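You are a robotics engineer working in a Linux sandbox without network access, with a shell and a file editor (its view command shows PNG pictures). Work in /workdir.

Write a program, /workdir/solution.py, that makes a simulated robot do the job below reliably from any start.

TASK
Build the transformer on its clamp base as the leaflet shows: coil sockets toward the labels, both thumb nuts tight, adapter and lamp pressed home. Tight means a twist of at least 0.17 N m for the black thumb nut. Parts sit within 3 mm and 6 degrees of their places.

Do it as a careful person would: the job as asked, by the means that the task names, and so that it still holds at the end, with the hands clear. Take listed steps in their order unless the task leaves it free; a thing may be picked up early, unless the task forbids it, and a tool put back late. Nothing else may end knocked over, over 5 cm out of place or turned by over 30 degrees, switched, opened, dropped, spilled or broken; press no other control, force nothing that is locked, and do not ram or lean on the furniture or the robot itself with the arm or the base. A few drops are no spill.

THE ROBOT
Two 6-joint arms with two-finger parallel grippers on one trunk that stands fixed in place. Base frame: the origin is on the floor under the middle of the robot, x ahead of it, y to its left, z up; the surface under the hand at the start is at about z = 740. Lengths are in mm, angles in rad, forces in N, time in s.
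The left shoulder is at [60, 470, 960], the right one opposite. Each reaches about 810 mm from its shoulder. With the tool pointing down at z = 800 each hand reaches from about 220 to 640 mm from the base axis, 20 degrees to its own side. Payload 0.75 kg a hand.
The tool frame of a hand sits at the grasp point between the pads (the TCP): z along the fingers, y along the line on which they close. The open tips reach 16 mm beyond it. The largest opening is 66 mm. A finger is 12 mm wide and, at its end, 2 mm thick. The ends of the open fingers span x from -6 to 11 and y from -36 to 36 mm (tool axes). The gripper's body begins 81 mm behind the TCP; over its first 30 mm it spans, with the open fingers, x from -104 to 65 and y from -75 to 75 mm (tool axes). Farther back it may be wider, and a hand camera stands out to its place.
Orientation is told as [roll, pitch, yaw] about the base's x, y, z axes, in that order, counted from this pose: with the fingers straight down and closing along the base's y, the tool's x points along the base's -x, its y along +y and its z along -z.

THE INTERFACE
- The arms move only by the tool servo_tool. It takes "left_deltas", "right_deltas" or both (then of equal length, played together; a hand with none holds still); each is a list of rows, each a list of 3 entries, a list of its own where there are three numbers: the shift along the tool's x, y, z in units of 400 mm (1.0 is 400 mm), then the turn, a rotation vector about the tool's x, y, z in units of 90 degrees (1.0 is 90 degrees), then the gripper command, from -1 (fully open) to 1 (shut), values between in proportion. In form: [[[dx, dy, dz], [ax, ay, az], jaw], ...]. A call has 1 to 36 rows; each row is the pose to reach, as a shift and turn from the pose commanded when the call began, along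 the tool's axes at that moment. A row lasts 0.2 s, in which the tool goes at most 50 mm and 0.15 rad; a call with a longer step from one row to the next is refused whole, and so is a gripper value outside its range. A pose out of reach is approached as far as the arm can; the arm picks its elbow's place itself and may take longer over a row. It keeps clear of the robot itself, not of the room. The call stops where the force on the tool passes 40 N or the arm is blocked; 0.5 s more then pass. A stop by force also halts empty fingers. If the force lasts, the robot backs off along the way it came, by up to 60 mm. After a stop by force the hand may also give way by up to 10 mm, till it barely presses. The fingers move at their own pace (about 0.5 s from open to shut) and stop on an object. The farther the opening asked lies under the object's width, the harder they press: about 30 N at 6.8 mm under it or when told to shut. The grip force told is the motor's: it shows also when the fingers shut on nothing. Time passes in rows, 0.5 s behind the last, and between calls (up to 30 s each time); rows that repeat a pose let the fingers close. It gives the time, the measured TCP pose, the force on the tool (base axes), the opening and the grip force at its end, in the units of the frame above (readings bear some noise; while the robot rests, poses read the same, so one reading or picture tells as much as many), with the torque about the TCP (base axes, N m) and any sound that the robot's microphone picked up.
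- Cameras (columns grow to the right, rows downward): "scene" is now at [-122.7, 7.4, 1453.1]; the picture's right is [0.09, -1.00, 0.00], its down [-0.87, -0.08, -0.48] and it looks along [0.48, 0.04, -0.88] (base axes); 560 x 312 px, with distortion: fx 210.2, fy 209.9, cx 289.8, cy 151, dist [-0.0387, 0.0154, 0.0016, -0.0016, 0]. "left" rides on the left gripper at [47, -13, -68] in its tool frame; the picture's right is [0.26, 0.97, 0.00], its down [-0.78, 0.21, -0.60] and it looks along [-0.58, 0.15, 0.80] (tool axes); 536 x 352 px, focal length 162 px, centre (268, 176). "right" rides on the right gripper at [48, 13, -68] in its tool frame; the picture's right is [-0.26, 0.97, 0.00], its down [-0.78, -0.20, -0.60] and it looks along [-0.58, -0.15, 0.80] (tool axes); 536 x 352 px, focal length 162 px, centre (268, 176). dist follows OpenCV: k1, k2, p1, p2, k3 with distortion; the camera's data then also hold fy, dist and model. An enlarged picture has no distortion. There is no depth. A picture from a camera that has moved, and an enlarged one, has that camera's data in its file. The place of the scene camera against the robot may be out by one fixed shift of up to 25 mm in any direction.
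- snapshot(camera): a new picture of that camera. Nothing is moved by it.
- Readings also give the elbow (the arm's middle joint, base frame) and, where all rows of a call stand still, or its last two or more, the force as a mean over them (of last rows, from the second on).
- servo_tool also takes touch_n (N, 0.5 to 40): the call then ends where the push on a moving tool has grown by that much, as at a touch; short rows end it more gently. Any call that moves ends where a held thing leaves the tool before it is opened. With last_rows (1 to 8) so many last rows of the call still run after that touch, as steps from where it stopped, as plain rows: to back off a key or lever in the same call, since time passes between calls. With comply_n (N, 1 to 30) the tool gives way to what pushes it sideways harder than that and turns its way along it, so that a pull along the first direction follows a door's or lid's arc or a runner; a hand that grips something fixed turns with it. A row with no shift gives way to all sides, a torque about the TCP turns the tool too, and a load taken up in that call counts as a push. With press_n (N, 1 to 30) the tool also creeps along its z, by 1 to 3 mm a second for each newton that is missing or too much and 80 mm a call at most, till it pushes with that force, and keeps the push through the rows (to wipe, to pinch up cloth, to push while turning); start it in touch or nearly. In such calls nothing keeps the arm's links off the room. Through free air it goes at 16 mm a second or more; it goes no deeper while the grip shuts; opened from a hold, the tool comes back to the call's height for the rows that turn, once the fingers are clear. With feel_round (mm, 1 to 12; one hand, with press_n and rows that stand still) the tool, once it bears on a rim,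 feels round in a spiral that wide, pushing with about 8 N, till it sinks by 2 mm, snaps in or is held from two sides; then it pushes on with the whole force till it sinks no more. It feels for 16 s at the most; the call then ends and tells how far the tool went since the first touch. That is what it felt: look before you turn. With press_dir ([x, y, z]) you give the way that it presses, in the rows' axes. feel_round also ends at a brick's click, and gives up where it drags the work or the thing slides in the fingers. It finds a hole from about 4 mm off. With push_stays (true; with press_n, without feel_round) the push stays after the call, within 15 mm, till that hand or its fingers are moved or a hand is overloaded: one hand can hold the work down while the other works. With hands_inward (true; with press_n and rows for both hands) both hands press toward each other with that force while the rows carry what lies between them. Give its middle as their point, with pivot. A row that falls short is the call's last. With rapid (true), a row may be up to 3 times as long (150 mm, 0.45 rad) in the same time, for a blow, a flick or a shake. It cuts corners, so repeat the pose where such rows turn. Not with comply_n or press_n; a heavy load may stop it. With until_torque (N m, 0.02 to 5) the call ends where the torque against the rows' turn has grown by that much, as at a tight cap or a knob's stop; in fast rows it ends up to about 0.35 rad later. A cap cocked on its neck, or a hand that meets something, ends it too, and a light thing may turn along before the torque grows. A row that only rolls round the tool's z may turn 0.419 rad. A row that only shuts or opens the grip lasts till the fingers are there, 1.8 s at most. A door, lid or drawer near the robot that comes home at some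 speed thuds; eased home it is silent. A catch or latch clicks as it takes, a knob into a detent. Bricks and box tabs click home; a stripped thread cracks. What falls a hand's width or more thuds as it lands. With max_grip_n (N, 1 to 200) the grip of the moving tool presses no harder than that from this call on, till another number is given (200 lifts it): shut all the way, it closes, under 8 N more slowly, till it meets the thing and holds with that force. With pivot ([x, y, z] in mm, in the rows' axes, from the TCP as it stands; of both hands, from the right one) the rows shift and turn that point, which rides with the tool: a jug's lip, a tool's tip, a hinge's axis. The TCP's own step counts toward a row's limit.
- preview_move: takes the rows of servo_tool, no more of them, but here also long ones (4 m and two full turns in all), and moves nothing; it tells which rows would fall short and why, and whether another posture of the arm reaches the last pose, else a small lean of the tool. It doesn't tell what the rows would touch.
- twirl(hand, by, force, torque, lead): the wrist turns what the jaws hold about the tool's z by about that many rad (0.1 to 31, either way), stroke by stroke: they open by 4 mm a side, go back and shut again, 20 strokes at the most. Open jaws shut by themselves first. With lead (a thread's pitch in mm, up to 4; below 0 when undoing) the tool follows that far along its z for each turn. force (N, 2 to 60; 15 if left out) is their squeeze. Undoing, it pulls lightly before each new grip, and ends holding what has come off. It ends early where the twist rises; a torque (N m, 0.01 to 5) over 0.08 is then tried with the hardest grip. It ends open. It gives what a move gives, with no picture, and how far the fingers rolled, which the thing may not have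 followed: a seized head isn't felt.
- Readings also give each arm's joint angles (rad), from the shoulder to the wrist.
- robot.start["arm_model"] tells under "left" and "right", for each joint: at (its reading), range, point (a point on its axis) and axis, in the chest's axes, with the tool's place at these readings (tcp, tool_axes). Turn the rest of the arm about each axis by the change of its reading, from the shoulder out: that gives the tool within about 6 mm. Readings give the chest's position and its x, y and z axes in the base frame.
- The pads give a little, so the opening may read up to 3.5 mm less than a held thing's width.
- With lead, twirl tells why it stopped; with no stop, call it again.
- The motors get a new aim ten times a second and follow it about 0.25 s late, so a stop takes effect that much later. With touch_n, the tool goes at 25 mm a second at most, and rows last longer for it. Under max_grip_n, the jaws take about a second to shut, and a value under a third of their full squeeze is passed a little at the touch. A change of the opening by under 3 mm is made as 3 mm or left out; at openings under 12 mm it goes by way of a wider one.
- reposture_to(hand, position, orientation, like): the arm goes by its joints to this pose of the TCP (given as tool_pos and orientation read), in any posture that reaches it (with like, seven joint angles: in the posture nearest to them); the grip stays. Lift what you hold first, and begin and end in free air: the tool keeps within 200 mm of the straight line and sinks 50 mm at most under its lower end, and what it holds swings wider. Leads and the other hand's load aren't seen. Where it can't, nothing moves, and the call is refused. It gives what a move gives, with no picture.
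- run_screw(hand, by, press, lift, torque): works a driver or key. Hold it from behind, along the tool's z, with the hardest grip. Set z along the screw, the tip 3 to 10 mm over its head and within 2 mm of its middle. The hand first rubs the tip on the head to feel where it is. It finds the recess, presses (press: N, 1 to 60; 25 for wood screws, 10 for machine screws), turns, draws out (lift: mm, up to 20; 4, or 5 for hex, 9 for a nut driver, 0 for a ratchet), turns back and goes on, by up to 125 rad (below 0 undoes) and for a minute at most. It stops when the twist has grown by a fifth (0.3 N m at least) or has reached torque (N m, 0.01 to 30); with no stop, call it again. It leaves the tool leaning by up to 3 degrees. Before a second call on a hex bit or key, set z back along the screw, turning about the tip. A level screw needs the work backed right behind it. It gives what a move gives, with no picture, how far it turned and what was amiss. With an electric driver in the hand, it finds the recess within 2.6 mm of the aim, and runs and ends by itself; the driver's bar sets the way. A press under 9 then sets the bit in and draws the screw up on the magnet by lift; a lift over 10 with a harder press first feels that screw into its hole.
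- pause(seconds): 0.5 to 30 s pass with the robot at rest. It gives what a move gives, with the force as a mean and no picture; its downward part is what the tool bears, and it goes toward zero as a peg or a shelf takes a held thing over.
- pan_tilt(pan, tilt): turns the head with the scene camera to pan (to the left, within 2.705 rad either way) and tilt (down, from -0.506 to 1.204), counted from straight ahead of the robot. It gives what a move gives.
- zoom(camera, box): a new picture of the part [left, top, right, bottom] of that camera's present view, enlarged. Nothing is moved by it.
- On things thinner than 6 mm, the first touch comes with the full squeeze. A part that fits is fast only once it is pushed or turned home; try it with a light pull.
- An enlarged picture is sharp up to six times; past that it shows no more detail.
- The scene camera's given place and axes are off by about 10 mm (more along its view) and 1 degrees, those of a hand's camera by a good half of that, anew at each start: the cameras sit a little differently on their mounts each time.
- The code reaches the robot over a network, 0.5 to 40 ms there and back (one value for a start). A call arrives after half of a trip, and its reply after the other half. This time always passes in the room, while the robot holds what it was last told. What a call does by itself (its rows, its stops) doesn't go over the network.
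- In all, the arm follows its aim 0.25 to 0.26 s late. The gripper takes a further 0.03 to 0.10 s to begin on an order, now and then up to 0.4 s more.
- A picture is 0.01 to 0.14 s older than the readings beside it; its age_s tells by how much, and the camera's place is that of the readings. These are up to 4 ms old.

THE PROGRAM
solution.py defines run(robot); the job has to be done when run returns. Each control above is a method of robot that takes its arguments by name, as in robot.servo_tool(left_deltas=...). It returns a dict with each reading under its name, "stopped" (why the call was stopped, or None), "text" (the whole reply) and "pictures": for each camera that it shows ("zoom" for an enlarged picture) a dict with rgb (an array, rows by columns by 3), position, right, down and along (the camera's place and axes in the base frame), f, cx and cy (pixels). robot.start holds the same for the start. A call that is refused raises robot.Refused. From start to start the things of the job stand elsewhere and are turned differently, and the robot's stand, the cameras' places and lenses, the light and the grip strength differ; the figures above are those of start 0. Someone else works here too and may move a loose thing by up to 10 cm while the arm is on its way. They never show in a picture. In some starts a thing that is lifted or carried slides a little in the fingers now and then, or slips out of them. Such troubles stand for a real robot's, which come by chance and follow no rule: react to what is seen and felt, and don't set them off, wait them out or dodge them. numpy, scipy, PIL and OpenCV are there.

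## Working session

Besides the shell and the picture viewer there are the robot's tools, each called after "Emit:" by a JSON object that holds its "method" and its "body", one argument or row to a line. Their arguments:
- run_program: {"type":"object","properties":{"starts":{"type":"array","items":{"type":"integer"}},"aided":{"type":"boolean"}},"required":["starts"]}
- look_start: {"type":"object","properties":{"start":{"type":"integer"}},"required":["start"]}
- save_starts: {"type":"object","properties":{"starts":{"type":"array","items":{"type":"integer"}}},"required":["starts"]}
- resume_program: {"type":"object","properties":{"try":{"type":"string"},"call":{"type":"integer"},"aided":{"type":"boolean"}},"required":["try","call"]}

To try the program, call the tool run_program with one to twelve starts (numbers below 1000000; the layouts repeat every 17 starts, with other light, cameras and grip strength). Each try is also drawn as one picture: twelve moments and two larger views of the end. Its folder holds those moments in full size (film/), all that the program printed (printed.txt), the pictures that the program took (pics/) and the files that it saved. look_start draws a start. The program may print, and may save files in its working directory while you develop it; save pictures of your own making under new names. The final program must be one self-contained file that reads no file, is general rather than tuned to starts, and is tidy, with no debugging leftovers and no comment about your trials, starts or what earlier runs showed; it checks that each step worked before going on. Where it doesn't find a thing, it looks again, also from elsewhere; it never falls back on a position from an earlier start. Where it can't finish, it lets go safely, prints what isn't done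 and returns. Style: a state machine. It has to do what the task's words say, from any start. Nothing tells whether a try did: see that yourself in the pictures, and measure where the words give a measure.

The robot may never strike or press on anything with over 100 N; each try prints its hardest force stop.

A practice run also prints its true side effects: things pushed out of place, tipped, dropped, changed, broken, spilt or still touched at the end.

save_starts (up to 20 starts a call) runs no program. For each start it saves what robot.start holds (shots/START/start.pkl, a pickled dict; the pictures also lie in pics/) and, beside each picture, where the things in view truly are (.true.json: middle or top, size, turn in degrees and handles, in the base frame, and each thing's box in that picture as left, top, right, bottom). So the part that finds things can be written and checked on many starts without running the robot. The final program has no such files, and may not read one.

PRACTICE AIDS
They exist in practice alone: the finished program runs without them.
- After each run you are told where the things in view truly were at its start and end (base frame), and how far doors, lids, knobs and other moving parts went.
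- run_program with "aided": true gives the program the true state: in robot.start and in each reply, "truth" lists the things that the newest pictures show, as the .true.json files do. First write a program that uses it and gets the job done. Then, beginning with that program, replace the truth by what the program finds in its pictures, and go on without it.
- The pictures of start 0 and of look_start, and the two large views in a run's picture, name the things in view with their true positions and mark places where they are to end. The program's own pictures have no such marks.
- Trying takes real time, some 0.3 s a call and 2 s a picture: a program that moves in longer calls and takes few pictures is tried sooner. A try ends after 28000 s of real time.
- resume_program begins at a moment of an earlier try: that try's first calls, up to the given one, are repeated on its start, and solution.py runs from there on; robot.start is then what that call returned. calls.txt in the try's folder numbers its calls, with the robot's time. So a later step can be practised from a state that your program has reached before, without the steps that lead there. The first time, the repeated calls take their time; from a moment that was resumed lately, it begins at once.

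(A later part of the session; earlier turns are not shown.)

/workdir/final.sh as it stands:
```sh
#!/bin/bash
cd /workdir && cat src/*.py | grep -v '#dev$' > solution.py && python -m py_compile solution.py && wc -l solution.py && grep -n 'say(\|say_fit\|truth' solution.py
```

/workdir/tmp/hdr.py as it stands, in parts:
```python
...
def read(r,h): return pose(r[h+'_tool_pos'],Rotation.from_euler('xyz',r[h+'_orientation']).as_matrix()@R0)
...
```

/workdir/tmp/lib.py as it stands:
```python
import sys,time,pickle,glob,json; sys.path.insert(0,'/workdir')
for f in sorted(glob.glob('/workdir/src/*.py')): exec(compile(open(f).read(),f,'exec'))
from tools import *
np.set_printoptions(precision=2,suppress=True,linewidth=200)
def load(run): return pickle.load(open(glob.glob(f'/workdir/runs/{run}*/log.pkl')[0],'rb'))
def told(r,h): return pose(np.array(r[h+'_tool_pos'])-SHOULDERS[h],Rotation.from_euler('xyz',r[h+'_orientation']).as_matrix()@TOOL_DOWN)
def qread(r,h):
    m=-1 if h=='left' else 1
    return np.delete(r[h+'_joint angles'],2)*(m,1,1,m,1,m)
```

```bash
cd /workdir && cat src/j_job.py
```

```text
# ---------------------------------------------------------------------------
# The leaflet's steps
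# ---------------------------------------------------------------------------

class Step:
    """A part, the thing that takes it, and its seat on that thing.

    depth: the height over the seat at which it enters its guide.  stop: the height at which it stands
    until it is fastened.  play: how far it is usually off when seated, and slack: how far it may seem
    to be, in mm and degrees.  layer: it covers lower layers.  lean: how far the hand aims past the stop."""

    def __init__(self, part, holder, seat, depth, play, slack, layer=None, stop=0.0, lean=2.0):
        self.part, self.holder, self.seat = part, holder, pose(seat)
        self.depth, self.play, self.slack, self.layer, self.stop, self.lean = depth, play, slack, layer, stop, lean
        self.fast, self.done, self.misplaced = False, False, False
        self.tries, self.turned = 0, 0.0

    @property
    def goal(self):
        return self.holder.place @ self.seat

    @property
    def built(self):
        return self.part.known and self.part.parent is self.holder

    def twin(self):
        """Of the turns that leave the part the same, the one that brings it nearest to its seat."""
        return max(self.part.kind.twins, key=lambda R: np.trace(self.goal[:3, :3].T @ self.part.place[:3, :3] @ R))

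    def offset(self):
        """How the part is off its seat, along the seat's axes."""
        off = change_between(self.goal, self.part.place @ pose(rotation=self.twin()))
        off[5] *= self.part.kind is not NUT
        return off

    def near(self):
        off = self.offset()
        return norm(off[:2]) < 10 and norm(off[3:]) < 12 * DEG and -8 < off[2] < self.depth + 3

    def entered(self):
        if self.fast or self.turned > 2 * np.pi:
            return self.near()
        off = self.offset()
        return (norm(off[:2]) < self.slack[0] and abs(off[5]) < self.slack[1] * DEG and norm(off[3:5]) < 6 * DEG
                and -5 < off[2] < max(self.depth - 3, 2))

    def confirm(self):
        """Takes in that the part is in its guide, and notes whether that completes the step."""
        self.part.flip(self.twin())
        height = self.offset()[2]
        if self.fast:
            self.done = height < 3.5
        else:
            self.done = height < (0.8 if self.stop else 2) and self.part.kind is not NUT
        if self.done or self.stop:
            (shift, yaw), tilt = self.play, 1 if self.stop else 0.15
            self.part.tie(self.seat, spread((shift, shift, 0.2 if self.done else 6), (tilt, tilt, yaw)))

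    def lose(self):
        self.part.hang_on(None)
        self.fast, self.done = False, False

    def covers(self, other):
        return self.built and None not in (self.layer, other.layer) and self.layer > other.layer

    def awkwardness(self, T):
        """A cost for tool poses at the seat: what is screwed or pressed is best held and seen from above."""
        lean = np.arccos(np.clip(-T[:, 2, 2], -1, 1))
        return (lean ** 2 + 2.5 * ramp(T[:, 2, 0], -0.6, -1)) * bool(self.stop)


def leaflet_steps(things):
    """The steps in the leaflet's order.

    The yoke is set a little toward the sockets, since pressing the modules works it the other way.
    The bar is let go without leaning, which would shift the yoke under it."""
    _, _, base, red, blue, bar, core, yoke, lamp, adapter, *nuts = things
    return [Step(core, base, (0, 0, POCKET_FLOOR + 35), 19, (0.5, 0.5), (4, 4), layer=0),
            Step(blue, core, (-LEG_X, 0, 7), 50, (0.5, 2), (4, 7), layer=1),
            Step(red, core, (LEG_X, 0, 7), 50, (0.5, 2), (4, 7), layer=1),
            Step(yoke, core, (0, -0.9, 45), 0, (3, 5), (1.7, 3), layer=2),
            Step(bar, base, (0, 0, 109), 24, (0.6, 0.4), (4, 2.5), layer=3, lean=-1),
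            Step(nuts[0], base, (-POST_X, 0, 121.5), 14, (0.3, 60), (4, 1), stop=5.5),
            Step(nuts[1], base, (POST_X, 0, 121.5), 14, (0.3, 60), (4, 1), stop=5.5),
            Step(adapter, blue, (0, SOCKET_Y, 11.5), 15, (0.5, 1), (4, 7), stop=6),
            Step(lamp, red, (0, SOCKET_Y, 11.5), 15, (0.5, 1), (4, 7), stop=6)]


# ---------------------------------------------------------------------------
# The job: a state machine. Each state is a method that returns the next one.
# ---------------------------------------------------------------------------

class Job:
    """Works through the steps; step, arm and transfer tell what is being done just now."""

    MAX_TRIES = 40  # grasps and setbacks for one step
    HEAD_POSES = ((0.0, 0.85), (0.15, 0.8), (-0.15, 0.9))
    NUT_OPENING = 42.0  # mm
    LIGHT_GRIP, FULL_GRIP = 10, 200  # N
    SNUG, TIGHT = 0.18, 0.36  # N m as read, with up to 0.1 of the wrist's own friction
    THREAD = 38.0  # rad that a nut turns before it bears on the bar
    PUSHES = (10, 16, 22, 28, 34)  # N
    HOME = 0.4  # mm over its seat, under which a module is past its catch
    FEELERS = [(0, 0), (0, 0), (0, 1.4), (0, -1.4), (1.4, 0), (-1.4, 0), (0, -2.6), (0, 2.6)]  # mm beside a guide

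    def __init__(self, robot):
        self.bench = Bench(robot)
        self.steps = leaflet_steps(self.bench.things)
        self.step, self.arm, self.transfer = self.steps[0], self.bench.arms[0], None
        self.calibrated, self.settled = False, False
        self.mishaps, self.replans, self.aside = 0, 0, np.zeros(3)

    @property
    def part(self):
        return self.step.part

    @property
    def camera(self):
        return self.bench.eyes[self.arm]

    @property
    def target(self):
        """The tool's pose at which it takes the part."""
        return self.part.place @ self.transfer.grasp

    def after_setback(self, state, trouble):
        """The state that follows one which has failed."""
        print(f"{self.part.name}: {trouble}")
        self.step.tries += 1
        self.mishaps += 1
        if state in (self.approach, self.grasp):
            self.arm.grudges.append(self.target)
        if state == self.finish:
            return self.report
        if state == self.give_up:
            return self.finish
        return self.recover if self.step.tries <= self.MAX_TRIES else self.give_up

    # Looking and deciding

    def start(self):
        for arm in self.bench.arms:
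            arm.take_over()
        return self.search

    def search(self):
        """Looks over the table with the arms out of the way, and closer for what the next step needs."""
        bench = self.bench
        for arm in bench.arms:
            bench.park(arm)
        if not bench.board.known:
            bench.aim_head(*self.HEAD_POSES[self.step.tries % len(self.HEAD_POSES)])
        bench.survey()
        if not bench.board.known:
            raise Setback("the board is not in sight")
        if bench.base.known and not self.calibrated:
            for arm in bench.arms[::-1]:
                bench.calibrate(arm)
            self.calibrated = True
        self.pick_step()
        for thing in (bench.base, self.part):
            if not thing.known and not bench.hunt(thing):
                bench.decoys.clear()
                raise Setback(f"the {thing.name} is not in sight")
        return self.check

    def check(self):
        """Looks from close by whether the part put on last sits in its place, and the loose yoke in its own."""
        bench = self.bench
        clamped = any(step.turned for step in self.steps)
        verdicts = {step: [] for step in self.steps
                    if step.built and (not step.done or step.part.kind is YOKE and not clamped)}
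        for step in verdicts:
            step.part.doubt(spread(1.2, 1.2))
        looks = 0
        for arm, yaw in itertools.product(sorted(bench.arms, key=lambda arm: arm is not self.arm), (25, 65, -10)):
            unsure = [step for step, said in verdicts.items() if "in" not in said and len(said) < 2]
            if not unsure or looks == 4:
                break
            parts = [step.part for step in unsure]
            if bench.view_from(arm, np.mean([part.middle for part in parts], 0), 180, yaw, leans=(30, 45, 15, 0)):
                looks += 1
                seen = bench.measure_assembly(bench.eyes[arm], [bench.base] + parts)
                if seen[bench.base] == 0:
                    raise Setback("the base is not where it was")
                say('  check', *[f'{s.part.name} {seen[s.part] and round(seen[s.part], 2)} {dq(s.offset())}' for s in unsure], truth_off(self))  #dev
                for step in unsure:
                    if seen[step.part] == 0:
                        verdicts[step].append("gone")
                    elif (seen[step.part] or 0) > 0.38:
                        verdicts[step].append("in" if step.entered() else "off")
        for step, said in verdicts.items():
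            if "in" in said or not said and step.entered():
                step.confirm()
            elif len(said) > 1 or not step.done:
                step.lose()
                step.misplaced = step.part.known = "off" in said
        return self.choose

    def pick_step(self):
        """Takes up the first step that is not done; a post gets the nearest nut that is free."""
        self.step = step = next((step for step in self.steps if not step.done), self.step)
        if step.part.kind is NUT and not step.built:
            rival = next(other for other in self.steps if other.part.kind is NUT and other is not step)
            own, other = (norm(s.part.middle - step.goal[:3, 3]) if s.part.known else np.inf for s in (step, rival))
            if other < own and not rival.built:
                step.part, rival.part = rival.part, step.part

    def choose(self):
        """Decides what to do next, and with which hand and grasp."""
        bench = self.bench
        self.pick_step()
        step = self.step
        if step.done:
            return self.finish if self.settled else self.settle
        step.tries += 1
        if step.tries > self.MAX_TRIES:
            return self.give_up
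        if not (self.part.known and bench.base.known and self.calibrated):
            return self.search
        if not step.built and not step.misplaced and step.near():
            self.part.hang_on(step.holder)
            return self.check
        if self.part.kind is NUT and step.built:
            return self.run_down
        bench.lay_on_ground(self.part)
        in_the_way = [other for other in self.steps if other.covers(step)]
        self.step = in_the_way[-1] if in_the_way else step
        space = Space(bench.others(self.part))
        toward_seat = None if in_the_way else plan_transfer(space, bench.arms, step)
        self.transfer = toward_seat or plan_removal(space, bench.arms, self.part)
        if not self.transfer:
            return self.inspect
        self.arm, self.mishaps = self.transfer.arm, 0
        say(self.part.name, self.arm.side, 'at', pq(self.part.place), 'grasp', pq(self.transfer.grasp), 'rest', self.transfer.rest is not None and pq(self.transfer.rest))  #dev
        return self.approach

    def inspect(self):
        """Takes a close look at a part that seems to lie where no hand can take it."""
        bench, point = self.bench, self.part.middle
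        self.step.lose()
        for arm in bench.arms_near(point):
            if bench.view_from(arm, point, 200, (30, 75, -10)[self.step.tries % 3]):
                self.find_nearby(arm)
                return self.choose
        self.part.known = False
        raise Setback("it is out of reach")

    def find_nearby(self, arm, seen=0.0):
        """Searches around the place where the part was expected and so much of its outline was seen."""
        bench, part, point = self.bench, self.part, self.part.middle
        favourites = [(part.place, spread(1, 2))] if seen else []
        part.known = bench.locate_near(arm, part, point, part.shape.radius + 40, favourites) or seen > 0.38
        if not part.known:
            bench.decoys.append((part.kind, point))
            raise Setback("it is not where it was")

    # Picking up

    def approach(self):
        """Hovers over the part and makes sure that it lies as planned, less strictly after each new plan."""
        bench, arm, part = self.bench, self.arm, self.part
        bench.make_room_for(arm)
        space, planned = Space(bench.others()), part.place
        at_part = arm.posture_for(self.target)
        for height in (55, 75, 100, 130, 165):
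            hover = raised(at_part, height)
            points, room = body(arm, hover[None], FULL_OPENING)
            if not space.cramped(points, room + 6).any():
                break
        arm.travel(plan_path(space, arm, hover))
        arm.set_jaw(FULL_OPENING)
        part.doubt(spread((2, 2, 0.3), (1, 1, 3), planned))
        bench.lay_on_ground(part)
        seen = bench.measure(self.camera, [part])[0] or 0
        if seen < (0.42 if part.seen_closely else 0.65):
            self.step.lose()
            self.find_nearby(arm, seen)
        moved = change_between(planned, part.place) / (1 + self.replans // 2)
        as_planned = norm(moved[:3]) < 3 and norm(moved[3:]) < 5 * DEG
        self.replans = 0 if as_planned else self.replans + 1
        return self.grasp if as_planned else self.choose

    def grasp(self):
        """Steers the open fingers around the part by sight, shuts them and lifts it."""
        bench, arm, part, transfer = self.bench, self.arm, self.part, self.transfer
        arm.set_jaw(transfer.opening)
        bench.go(arm, shifted(self.target, 35 * UP))
        bench.see_fingers(arm)
        for height in (16, 0, 0):
            if bench.measure(self.camera, [part], least=0.2)[0] == 0:
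                raise Setback("it is not where it was")
            target = shifted(self.target, height * UP)
            say('  off', dq(change_between(target, arm.place)))  #dev
            if norm(change_between(target, arm.place)[:3]) > 2:
                arm.slide(target, 7, free=height > 0, dwell=1)
        if norm(change_between(target, arm.place)[:3]) > 9:
            raise Setback("the hand does not get to it")
        arm.set_jaw(0, max_grip_n=self.FULL_GRIP)
        say('  width', arm.opening, transfer.width, arm.reply[arm.side + '_finger_force'])  #dev
        if not transfer.width - 4.5 < arm.opening < transfer.span + 2:
            raise Setback("it is not between the fingers")
        plugged = self.step.built and self.step.stop
        self.step.lose()
        self.step.misplaced, self.step.turned, self.aside, arm.sounds = False, 0.0, np.zeros(3), ""
        held = inv(arm.place) @ part.place
        skew = np.cross(held[:3, :3] @ transfer.axis, Y_AXIS)
        squared = ramp(arm.opening + 1.5, transfer.span, transfer.width) if transfer.span > transfer.width + 2 else 1
        centre = apply(held, transfer.point)
        settled = pose(centre * (1, 0, 1), turn(squared * skew)) @ pose(-centre) @ held
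        part.put(arm.tool, settled, spread(0, norm(skew) / DEG / 3))
< truncated lines 314-372 >
...ransfer.rest is None else [transfer.rest]
        spares = (resting_places(space, part.kind, turns) for turns in ([usual], toppling, unusual) if turns)
        for places in filter(None, itertools.chain([planned], spares)):
            costs = costs_at(places, 30) + clumsiness(np.array(places) @ inv(part.local))
            if np.isfinite(costs.min()):
                transfer.to_seat, transfer.rest = False, places[costs.argmin()]
                return self.set_down
        return self.abandon

    def set_down(self):
        """Puts the part on a free patch of the board, to be taken anew."""
        bench, arm, part, rest = self.bench, self.arm, self.part, self.transfer.rest
        bench.go(arm, shifted(rest, 20 * UP) @ inv(part.local))
        held = part.local
        self.see_load()
        if self.has_slid(held):
            return self.carry
        view = View(self.camera.enlarge(self.camera.size / 2, 1), self.camera.gain)
        for thing in (bench.board, bench.base):
            bench.fit(self.camera, view, thing)
        arm.slide(shifted(rest, 5 * UP) @ inv(part.local), 7, dwell=1)
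        arm.slide(shifted(rest, -2 * UP) @ inv(part.local), 3, free=False, dwell=1)
        self.let_go()
        part.put(None, pose(np.r_[part.place[:2, 3], rest[2, 3]], rest[:3, :3]), spread((2, 2, 0.3), (1, 1, 4), rest))
        bench.rise(arm)
        part.known = bench.measure(self.camera, [part])[0] != 0
        return self.choose

    def abandon(self):
        """Lowers the part onto the freest spot of the board, and lets it settle as it will."""
        bench, arm, part = self.bench, self.arm, self.part
        space, options = Space(bench.others()), []
        hand, room = hand_skin(arm.side, 2 * round(arm.opening / 2))
        points = np.vstack([hand, apply(part.local, part.kind.skin)])
        room = np.r_[room, np.full(len(part.kind.skin), 3)]
        turns = [rot_z(yaw) @ rot_y(-0.3) @ TOOL_DOWN @ rot_z(roll) for yaw in SIDES for roll in (0, 1.5, 3)]
        for R, x, y in itertools.product([arm.place[:3, :3], *turns], range(260, 560, 30), range(-260, 261, 30)):
            T = pose((x, y, 0), R)
            T[2, 3] = (space.grown(apply(T, points), room) - apply(T, points)[:, 2]).max()
            fall = apply(T @ part.local, part.kind.skin)[:, 2].min() - BOARD_TOP
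            cost = strain(arm.posture_for(T), 0.08) + clumsiness(T) + abs(fall) / 3 + np.hypot(x - 380, y) / 60
            options.append((cost, T))
        for _, T in sorted(options, key=lambda option: option[0])[:60:5]:
            with contextlib.suppress(Setback):
                bench.go(arm, shifted(T, 15 * UP))
                arm.slide(T, 4, free=False, dwell=1)
                break
        self.let_go()
        part.known = False
        bench.rise(arm)
        return self.search

    def let_go(self):
        self.arm.set_jaw(self.transfer.span + RELEASE_PLAY)
        self.part.hang_on(None)
        self.arm.load = None

    # Fitting a part into its seat

    def tool_at(self, height):
        """The tool's pose that holds the part so high over its seat."""
        return self.step.goal @ pose(height * UP + self.aside) @ inv(self.part.local)

    def overreach(self):
        """How far the fingertips stand out under the held part, where they would catch on what it comes to lie on."""
        tips = np.vstack([finger_section(FINGERTIP[2], side, self.arm.opening) for side in SIDES])
        return self.part.shape.corners[:, 2].min() - apply(inv(self.part.local), tips)[:, 2].min()

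    def watch(self):
        """Measures the held part against its seat; returns how it is off."""
        bench, step = self.bench, self.step
        near = self.see_load(step.holder)
        far = bench.measure_assembly(bench.head, [self.part, step.holder], [self.part])
        if not any(seen[thing] for seen in (near, far) for thing in (bench.base, step.holder)):
            raise Setback("the base is not where it was")
        say('  off seat', dq(step.offset()), 'F', self.arm.reply[self.arm.side + '_ft_force'], truth_off(self))  #dev
        return step.offset()

    def hover(self, *heights, free=False):
        """Holds the part at each of the heights over the mouth of its guide; free tells that it starts untouched."""
        for k, height in enumerate(heights):
            self.arm.slide(self.tool_at(self.step.depth + height), 4, free=free or k > 0, dwell=1)
            self.watch()

    def align(self):
        """Brings the part right over the mouth of its guide."""
        bench, arm, step = self.bench, self.arm, self.step
        self.aside = np.zeros(3)
        bench.go(arm, self.tool_at(step.depth + 16))
        held = self.part.local
        self.watch()
        if self.has_slid(held):
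            return self.carry
        if not any(node is step.holder and np.allclose(T, step.seat) for node, T, _ in self.part.haunts):
            self.part.haunts += [(step.holder, shifted(step.seat, height * UP), spread((2, 2, 3), 4))
                                 for height in {0, step.stop, step.depth}]
        self.hover(9, 5, 2, free=True)
        return self.insert if step.depth else self.land

    def land(self):
        """Sets a part that has no guide down on its seat, again and again until it lands true."""
        for attempt in range(8):
            self.arm.slide(self.tool_at(-1.5), 4, free=False, dwell=1)
            off = self.watch()
            if norm(off[:2]) < 0.7 + 0.1 * attempt and off[2] < 1.5 and self.step.entered():
                return self.release
            self.aside[:2] = np.clip(self.aside[:2] - 0.4 * off[:2], -1.5, 1.5)
            self.hover(5, 2)
        raise Setback("it does not land true")

    def insert(self):
        """Lowers the part along its guide as far as it goes without force."""
        arm, step = self.arm, self.step
        if not any(self.feel_into_guide(k) for k in range(len(self.FEELERS))):
            raise Setback("it comes down on the rim")
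        lowest = max(step.stop - step.lean, self.overreach() + 1.5)
        arm.slide(self.tool_at(lowest), 4, free=False, dwell=1)
        height = self.watch()[2]
        if not step.entered() or not step.stop and height > max(step.depth / 4, 2, lowest + 3):
            raise Setback("it does not go down")
        return self.press if self.part.kind in (ADAPTER, LAMP) else self.release

    def feel_into_guide(self, attempt):
        """Lowers the part gently at or beside the mouth of its guide; returns whether it goes in."""
        arm, step = self.arm, self.step
        if attempt:
            self.aside = np.r_[self.FEELERS[attempt], 0.0]
            self.hover(5, 2)
        for sunk in (6,) if step.stop else (6, 9):
            arm.slide(self.tool_at(step.depth - sunk), 2, free=False, dwell=1)
            if self.watch()[2] > step.depth - sunk + 3.5:
                return False
        return True

    def press(self):
        """Pushes a module down harder and harder, until it is heard to snap home or the hardest push is reached."""
        arm, step = self.arm, self.step
        height, jammed = step.stop, False
        with contextlib.suppress(Setback):
            for push in self.PUSHES:
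                if jammed or not arm.bear_down(push):
                    break
                say('  push', push, arm.reply[arm.side + '_ft_force'], arm.reply.get('heard'), truth_off(self))  #dev
                if "snap" in arm.sounds:
                    break
                height = self.watch()[2]
                jammed = height > step.stop + 2.5
        if jammed:
            raise Setback("it jams in the sockets")
        step.fast, arm.push = "snap" in arm.sounds or height < self.HOME, np.zeros(3)
        arm.grudges.append(arm.place)
        return self.release

    def release(self):
        """Lets go of the part at its seat and looks how it has settled."""
        bench, arm, step, part = self.bench, self.arm, self.step, self.part
        height = step.offset()[2]
        self.let_go()
        part.hang_on(step.holder)
        part.shift(np.r_[0, 0, -height / 2, 0, 0, 0])
        part.doubt(spread((0.7, 0.7, abs(height) / 2 + 1), 1))
        bench.rise(arm)
        if not arm.synced:
            arm.take_over()
        bench.base.doubt(spread((1, 1, 0), (0, 0, 0.5)))
        seen = bench.measure_assembly(self.camera, [part, step.holder])[part]
        say('  released', dq(step.offset()), truth_off(self))  #dev
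        return self.run_down if part.kind is NUT and seen and step.entered() else self.check

    # Screwing a nut

    def centre_on_nut(self, roll):
        """Brings the open fingers around the nut, with the last joint at the angle roll."""
        bench, arm, nut = self.bench, self.arm, self.part
        for _ in range(5):
            nut.doubt(spread((0, 0, 0.5), 0))
            if bench.measure_assembly(self.camera, [bench.base, nut])[nut] == 0:
                raise Setback("it is not on its stud")
            T = upright_pose(arm, nut.middle) @ pose(rotation=rot_z(roll))
            off = change_between(T, arm.place)
            if norm(off[:2]) < 0.9 and abs(off[2]) < 1.2:
                break
            arm.slide(shifted(T, 8 * UP * (off[2] < -15)), 5, dwell=1)

    def grip_nut(self, roll, force):
        """Shuts the fingers on the nut's head; again if that draws them up or down toward the bar."""
        for _ in range(4):
            self.centre_on_nut(roll)
            self.arm.set_jaw(0, max_grip_n=force)
            drawn = change_between(upright_pose(self.arm, self.part.middle), self.arm.place)[2]
            say('  gripped', round(drawn, 1), self.arm.opening)  #dev
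            if 20.5 < self.arm.opening < 26 and abs(drawn) < 3.5:
                return
            self.arm.squeeze(self.NUT_OPENING)
        raise Setback("it is not between the fingers")

    def turn_nut(self, roll):
        """Turns the last joint to the angle roll; returns the twist that the nut then bears."""
        self.step.turned += roll - self.arm.posture[5]
        self.arm.roll(roll)
        if not 12 < self.arm.opening < 26:
            raise Setback("it has slipped from the fingers")
        return self.arm.twist

    def run_down(self):
        """Spins the nut down its stud in long strokes with a light grip, until it is close over the bar."""
        bench, step, nut = self.bench, self.step, self.part
        if step.turned > 2.5 * self.THREAD:
            return self.give_up
        step.fast = False
        step.confirm()
        self.arm = arm = bench.arms_near(nut.middle)[0]
        bench.make_room_for(arm)
        bench.go(arm, shifted(upright_pose(arm, nut.middle) @ pose(rotation=rot_z(-2)), 25 * UP))
        arm.set_jaw(self.NUT_OPENING)
        bench.see_fingers(arm)
        snug = False
        while step.turned < self.THREAD - 5 and not snug:
            self.grip_nut(-2, self.LIGHT_GRIP)
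            snug, step.tries = self.turn_nut(2) > self.SNUG, 0
            say('  stroke twist', round(arm.twist, 2), arm.opening, 'h', step.offset()[2].round(1), truth_off(self))  #dev
            arm.squeeze(self.NUT_OPENING)
            arm.roll(-2)
            nut.shift(np.r_[-0.6 * UP, 0, 0, 0])
        return self.tighten

    def tighten(self):
        """Turns the nut on in small steps with the full grip, until it has twice resisted firmly."""
        arm = self.arm
        for _ in range(8):
            arm.roll(-1.3)
            self.grip_nut(-1.3, self.FULL_GRIP)
            twists, angle = [0], -1.3
            while angle < 1.3 and not self.step.fast:
                angle += 0.07 if max(twists[-2:]) > self.SNUG else 0.2
                twists.append(self.turn_nut(angle))
                self.step.fast = sum(twist > self.TIGHT for twist in twists) >= 2
            say('  tighten', np.round(twists[1:], 2), arm.opening, arm.reply.get('heard'), 'h', self.step.offset()[2].round(1), truth_off(self))  #dev
            arm.squeeze(self.NUT_OPENING)
            if self.step.fast:
                self.bench.rise(arm)
                return self.check
        raise Setback("it does not get tight")

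    # The end, and setbacks

    def settle(self):
        """Leans lightly on the bar, since pressing the modules may have left the core tilted under it."""
        bench, bar = self.bench, next(step.part for step in self.steps if step.part.kind is BAR)
        self.arm = arm = bench.arms_near(bar.middle)[0]
        self.settled = True
        bench.make_room_for(arm)
        bench.go(arm, upright_pose(arm, bar.middle + 35 * UP))
        if bench.measure_assembly(self.camera, [bench.base, bar])[bench.base] == 0:
            raise Setback("the base is not where it was")
        arm.set_jaw(0)
        arm.slide(upright_pose(arm, bar.middle + 12 * UP), 5, dwell=1)
        arm.slide(upright_pose(arm, bar.middle + 3 * UP), 2, free=False, dwell=8)
        say('  settled', arm.reply[arm.side + '_ft_force'])  #dev
        bench.rise(arm)
        return self.finish

    def recover(self):
        """Frees the hand; then tries again with the part that it holds, or takes a fresh look."""
        bench, arm = self.bench, self.arm
        arm.push = np.zeros(3)
        if self.holds_part():
            if self.mishaps == 2:
                arm.grudges.append(arm.place)
            with contextlib.suppress(Setback):
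                bench.rise(arm, 15)
            arm.take_over()
            if self.mishaps > 5:
                return self.abandon
            if bench.measure(bench.head, [bench.base])[0] == 0:
                bench.locate(bench.head, bench.head.panorama(bench.WORK_AREA, 1150), bench.base)
                bench.base.known = True
            self.see_load()
            return self.carry
        if arm.load:
            arm.load.hang_on(None)
            arm.load.known, arm.load = False, None
        if self.mishaps > 3 and not self.step.built:
            self.part.known = False
        if arm.jaw < arm.opening - 1:
            arm.squeeze(min(arm.opening + GRASP_PLAY, FULL_OPENING))
        for arm in bench.arms:
            if arm.place[2, 3] < BOARD_TOP + 180:
                with contextlib.suppress(Setback):
                    bench.rise(arm)
            if not arm.synced:
                arm.take_over()
        return self.search

    def give_up(self):
        if self.holds_part():
            self.bench.rise(self.arm, 15)
            self.abandon()
        return self.finish

    def finish(self):
        for arm in self.bench.arms:
            self.bench.park(arm)
        return self.report

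    def report(self):
        undone = [step.part.name for step in self.steps if not step.done]
        print("Not done: " + ", ".join(undone) if undone else "The transformer is built.")


def run(robot):
    job = Job(robot)
    state = job.start
    while state:
        try:
            state = state()
        except (Setback, robot.Refused, np.linalg.LinAlgError) as trouble:
            state = job.after_setback(state, trouble)
```

```bash
cd /workdir && sed -n 1513,1712p runs/064_start203/trace.txt | grep -v "  fit " | cut -c1-190 | tail -32; cat > tmp/t97.py <<'E'
exec(open('/workdir/tmp/lib2.py').read())
import sys,collections
C=collections.Counter()
for d in sorted(sum([glob.glob(f'/workdir/runs/{p}*') for p in sys.argv[1:]],[])):
    run=os.path.basename(d); log=load(run); T={}
    for l in log:
        for t in l[2].get('truth') or []: T[t['name']]=t
    for n in ('coax adapter','white lamp module','blue coil','red coil'):
        if n in T: C[n,T[n]['centre'][2],T[n].get('tilt'),tuple(T[n].get('foot_top_z',()))]+=1
for k,v in sorted(C.items()): print(k,v)
E
python tmp/t97.py 064
```

```text
[688 768s] adapter right at [ 552.5 -306.1  754.3  103.7   28.9   38.8] grasp [  0.    9.9   2.6  90.7 -90.7  52.4] rest False
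[688 768s] == approach (1786)
[693 777s]    locate right adapter False 1.38 [ 550.4 -304.5  754.9  101.8   28.5   38.7] 0.6
[693 777s] == grasp (1802)
[697 781s]   off [-10.5  -2.6 -13.3  -0.2  -0.2  -0.3]
[699 783s]   off [ -8.   -7.1 -12.2  -5.5  -7.3   6.8]
[701 785s]   off [-11.3   5.6   2.7   9.5  14.4  -9.6]
[703 788s]   width 32.8 34 33.5
[705 790s]   in hand [-2.4  0.2  0.2 -0.5  0.7 -0.6]
[705 790s] == carry (1828)
[705 790s] == align (1828)
[708 798s]   off seat [-1.3 -3.5 29.3 -1.2 -0.5  0.2] F [-2.2, -3.0, 3.0] T[-4. -4. 29.] y179 t2
[711 800s]   off seat [-0.1  0.3 21.2 -0.5 -0.3 -0. ] F [-2.9, -6.1, 3.3] T[-2.  0. 21.] y179 t1
[714 801s]   off seat [-0.4  0.4 21.9  0.5  0.1 -0.1] F [3.0, 5.1, 1.8] T[-3.  0. 21.] y179 t1
[717 803s]   off seat [ 0.3  0.2 18.4  0.1  0.1 -0.4] F [1.4, 5.1, 2.0] T[-2. -1. 18.] y179 t0
[717 803s] == insert (1865)
[720 806s]   off seat [ 0.5 -0.  10.8 -0.  -0.4 -0.4] F [-6.9, -16.0, 7.6] T[-2. -1. 10.] y179 t1
[723 807s]   off seat [-0.3  0.5  9.9  0.2  0.1 -0.3] F [-2.2, 1.4, 6.2] T[-3.  0. 10.] y180 t1
[723 807s] == press (1880)
[725 810s]   push 10 [-3.0, -11.9, 13.8] None T[-2.  0.  4.] y180 t1
[727 810s]   off seat [ 0.4  0.8  4.2  0.4 -0.  -0.4] F [-3.0, -11.9, 13.8] T[-2.  0.  4.] y180 t1
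[729 812s]   push 16 [5.7, 10.7, 14.4] None T[-2.  0.  3.] y180 t1
[731 812s]   off seat [ 0.5  1.   3.1  0.2  0.1 -0.5] F [5.7, 10.7, 14.4] T[-2.  0.  3.] y180 t1
[733 815s]   push 22 [6.6, 11.2, 20.3] snap T[-1. -1. -0.] y179 t1
[733 815s] == release (1903)
[736 818s]   released [ 0.3  0.2  0.1  0.5  0.2 -0.6] T[-2. -1. -0.] y179 t1
[736 818s] == check (1911)
[740 827s]   check adapter 0.71 [-0.1  0.   0.4  0.8  0.6 -0.6] T[-2. -1. -0.] y179 t1
[740 827s] == choose (1925)
[740 827s] lamp right at [ 614.5 -319.3  748.5   75.9   58.    57.8] grasp [-21.7  16.9   0.   89.4  11.8  11.8] rest [ 401.1 -216.3  757.5   37.9 -104.1 -104.1]
[740 827s] == approach (1926)
('blue coil', 805.0, 1, (782.0, 827.0)) 2
('blue coil', 805.0, 1, (782.0, 828.0)) 8
('blue coil', 805.0, 2, (782.0, 828.0)) 2
('coax adapter', 815.0, 1, (789.0, 840.0)) 1
('coax adapter', 815.0, 1, (789.0, 841.0)) 7
('coax adapter', 815.0, 2, (789.0, 840.0)) 1
('coax adapter', 815.0, 2, (789.0, 841.0)) 2
('coax adapter', 816.0, 1, (790.0, 842.0)) 1
('red coil', 805.0, 1, (782.0, 827.0)) 3
('red coil', 805.0, 1, (782.0, 828.0)) 7
('red coil', 805.0, 2, (782.0, 828.0)) 2
('white lamp module', 817.0, 1, (789.0, 844.0)) 1
('white lamp module', 817.0, 1, (789.0, 845.0)) 10
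('white lamp module', 817.0, 2, (789.0, 844.0)) 1
```

```bash
cd /workdir && sed -i 's/Step(yoke, core, (0, -0.9, 45)/Step(yoke, core, (0, -0.3, 45)/' src/j_job.py && ./final.sh; cp -r src keep/src_065; cp solution.py keep/solution_065.py; python -m pyflakes solution.py 2>&1 | head; awk 'length>120' solution.py | wc -l
```

```text
2751 solution.py
python3.13: No module named pyflakes
0
```

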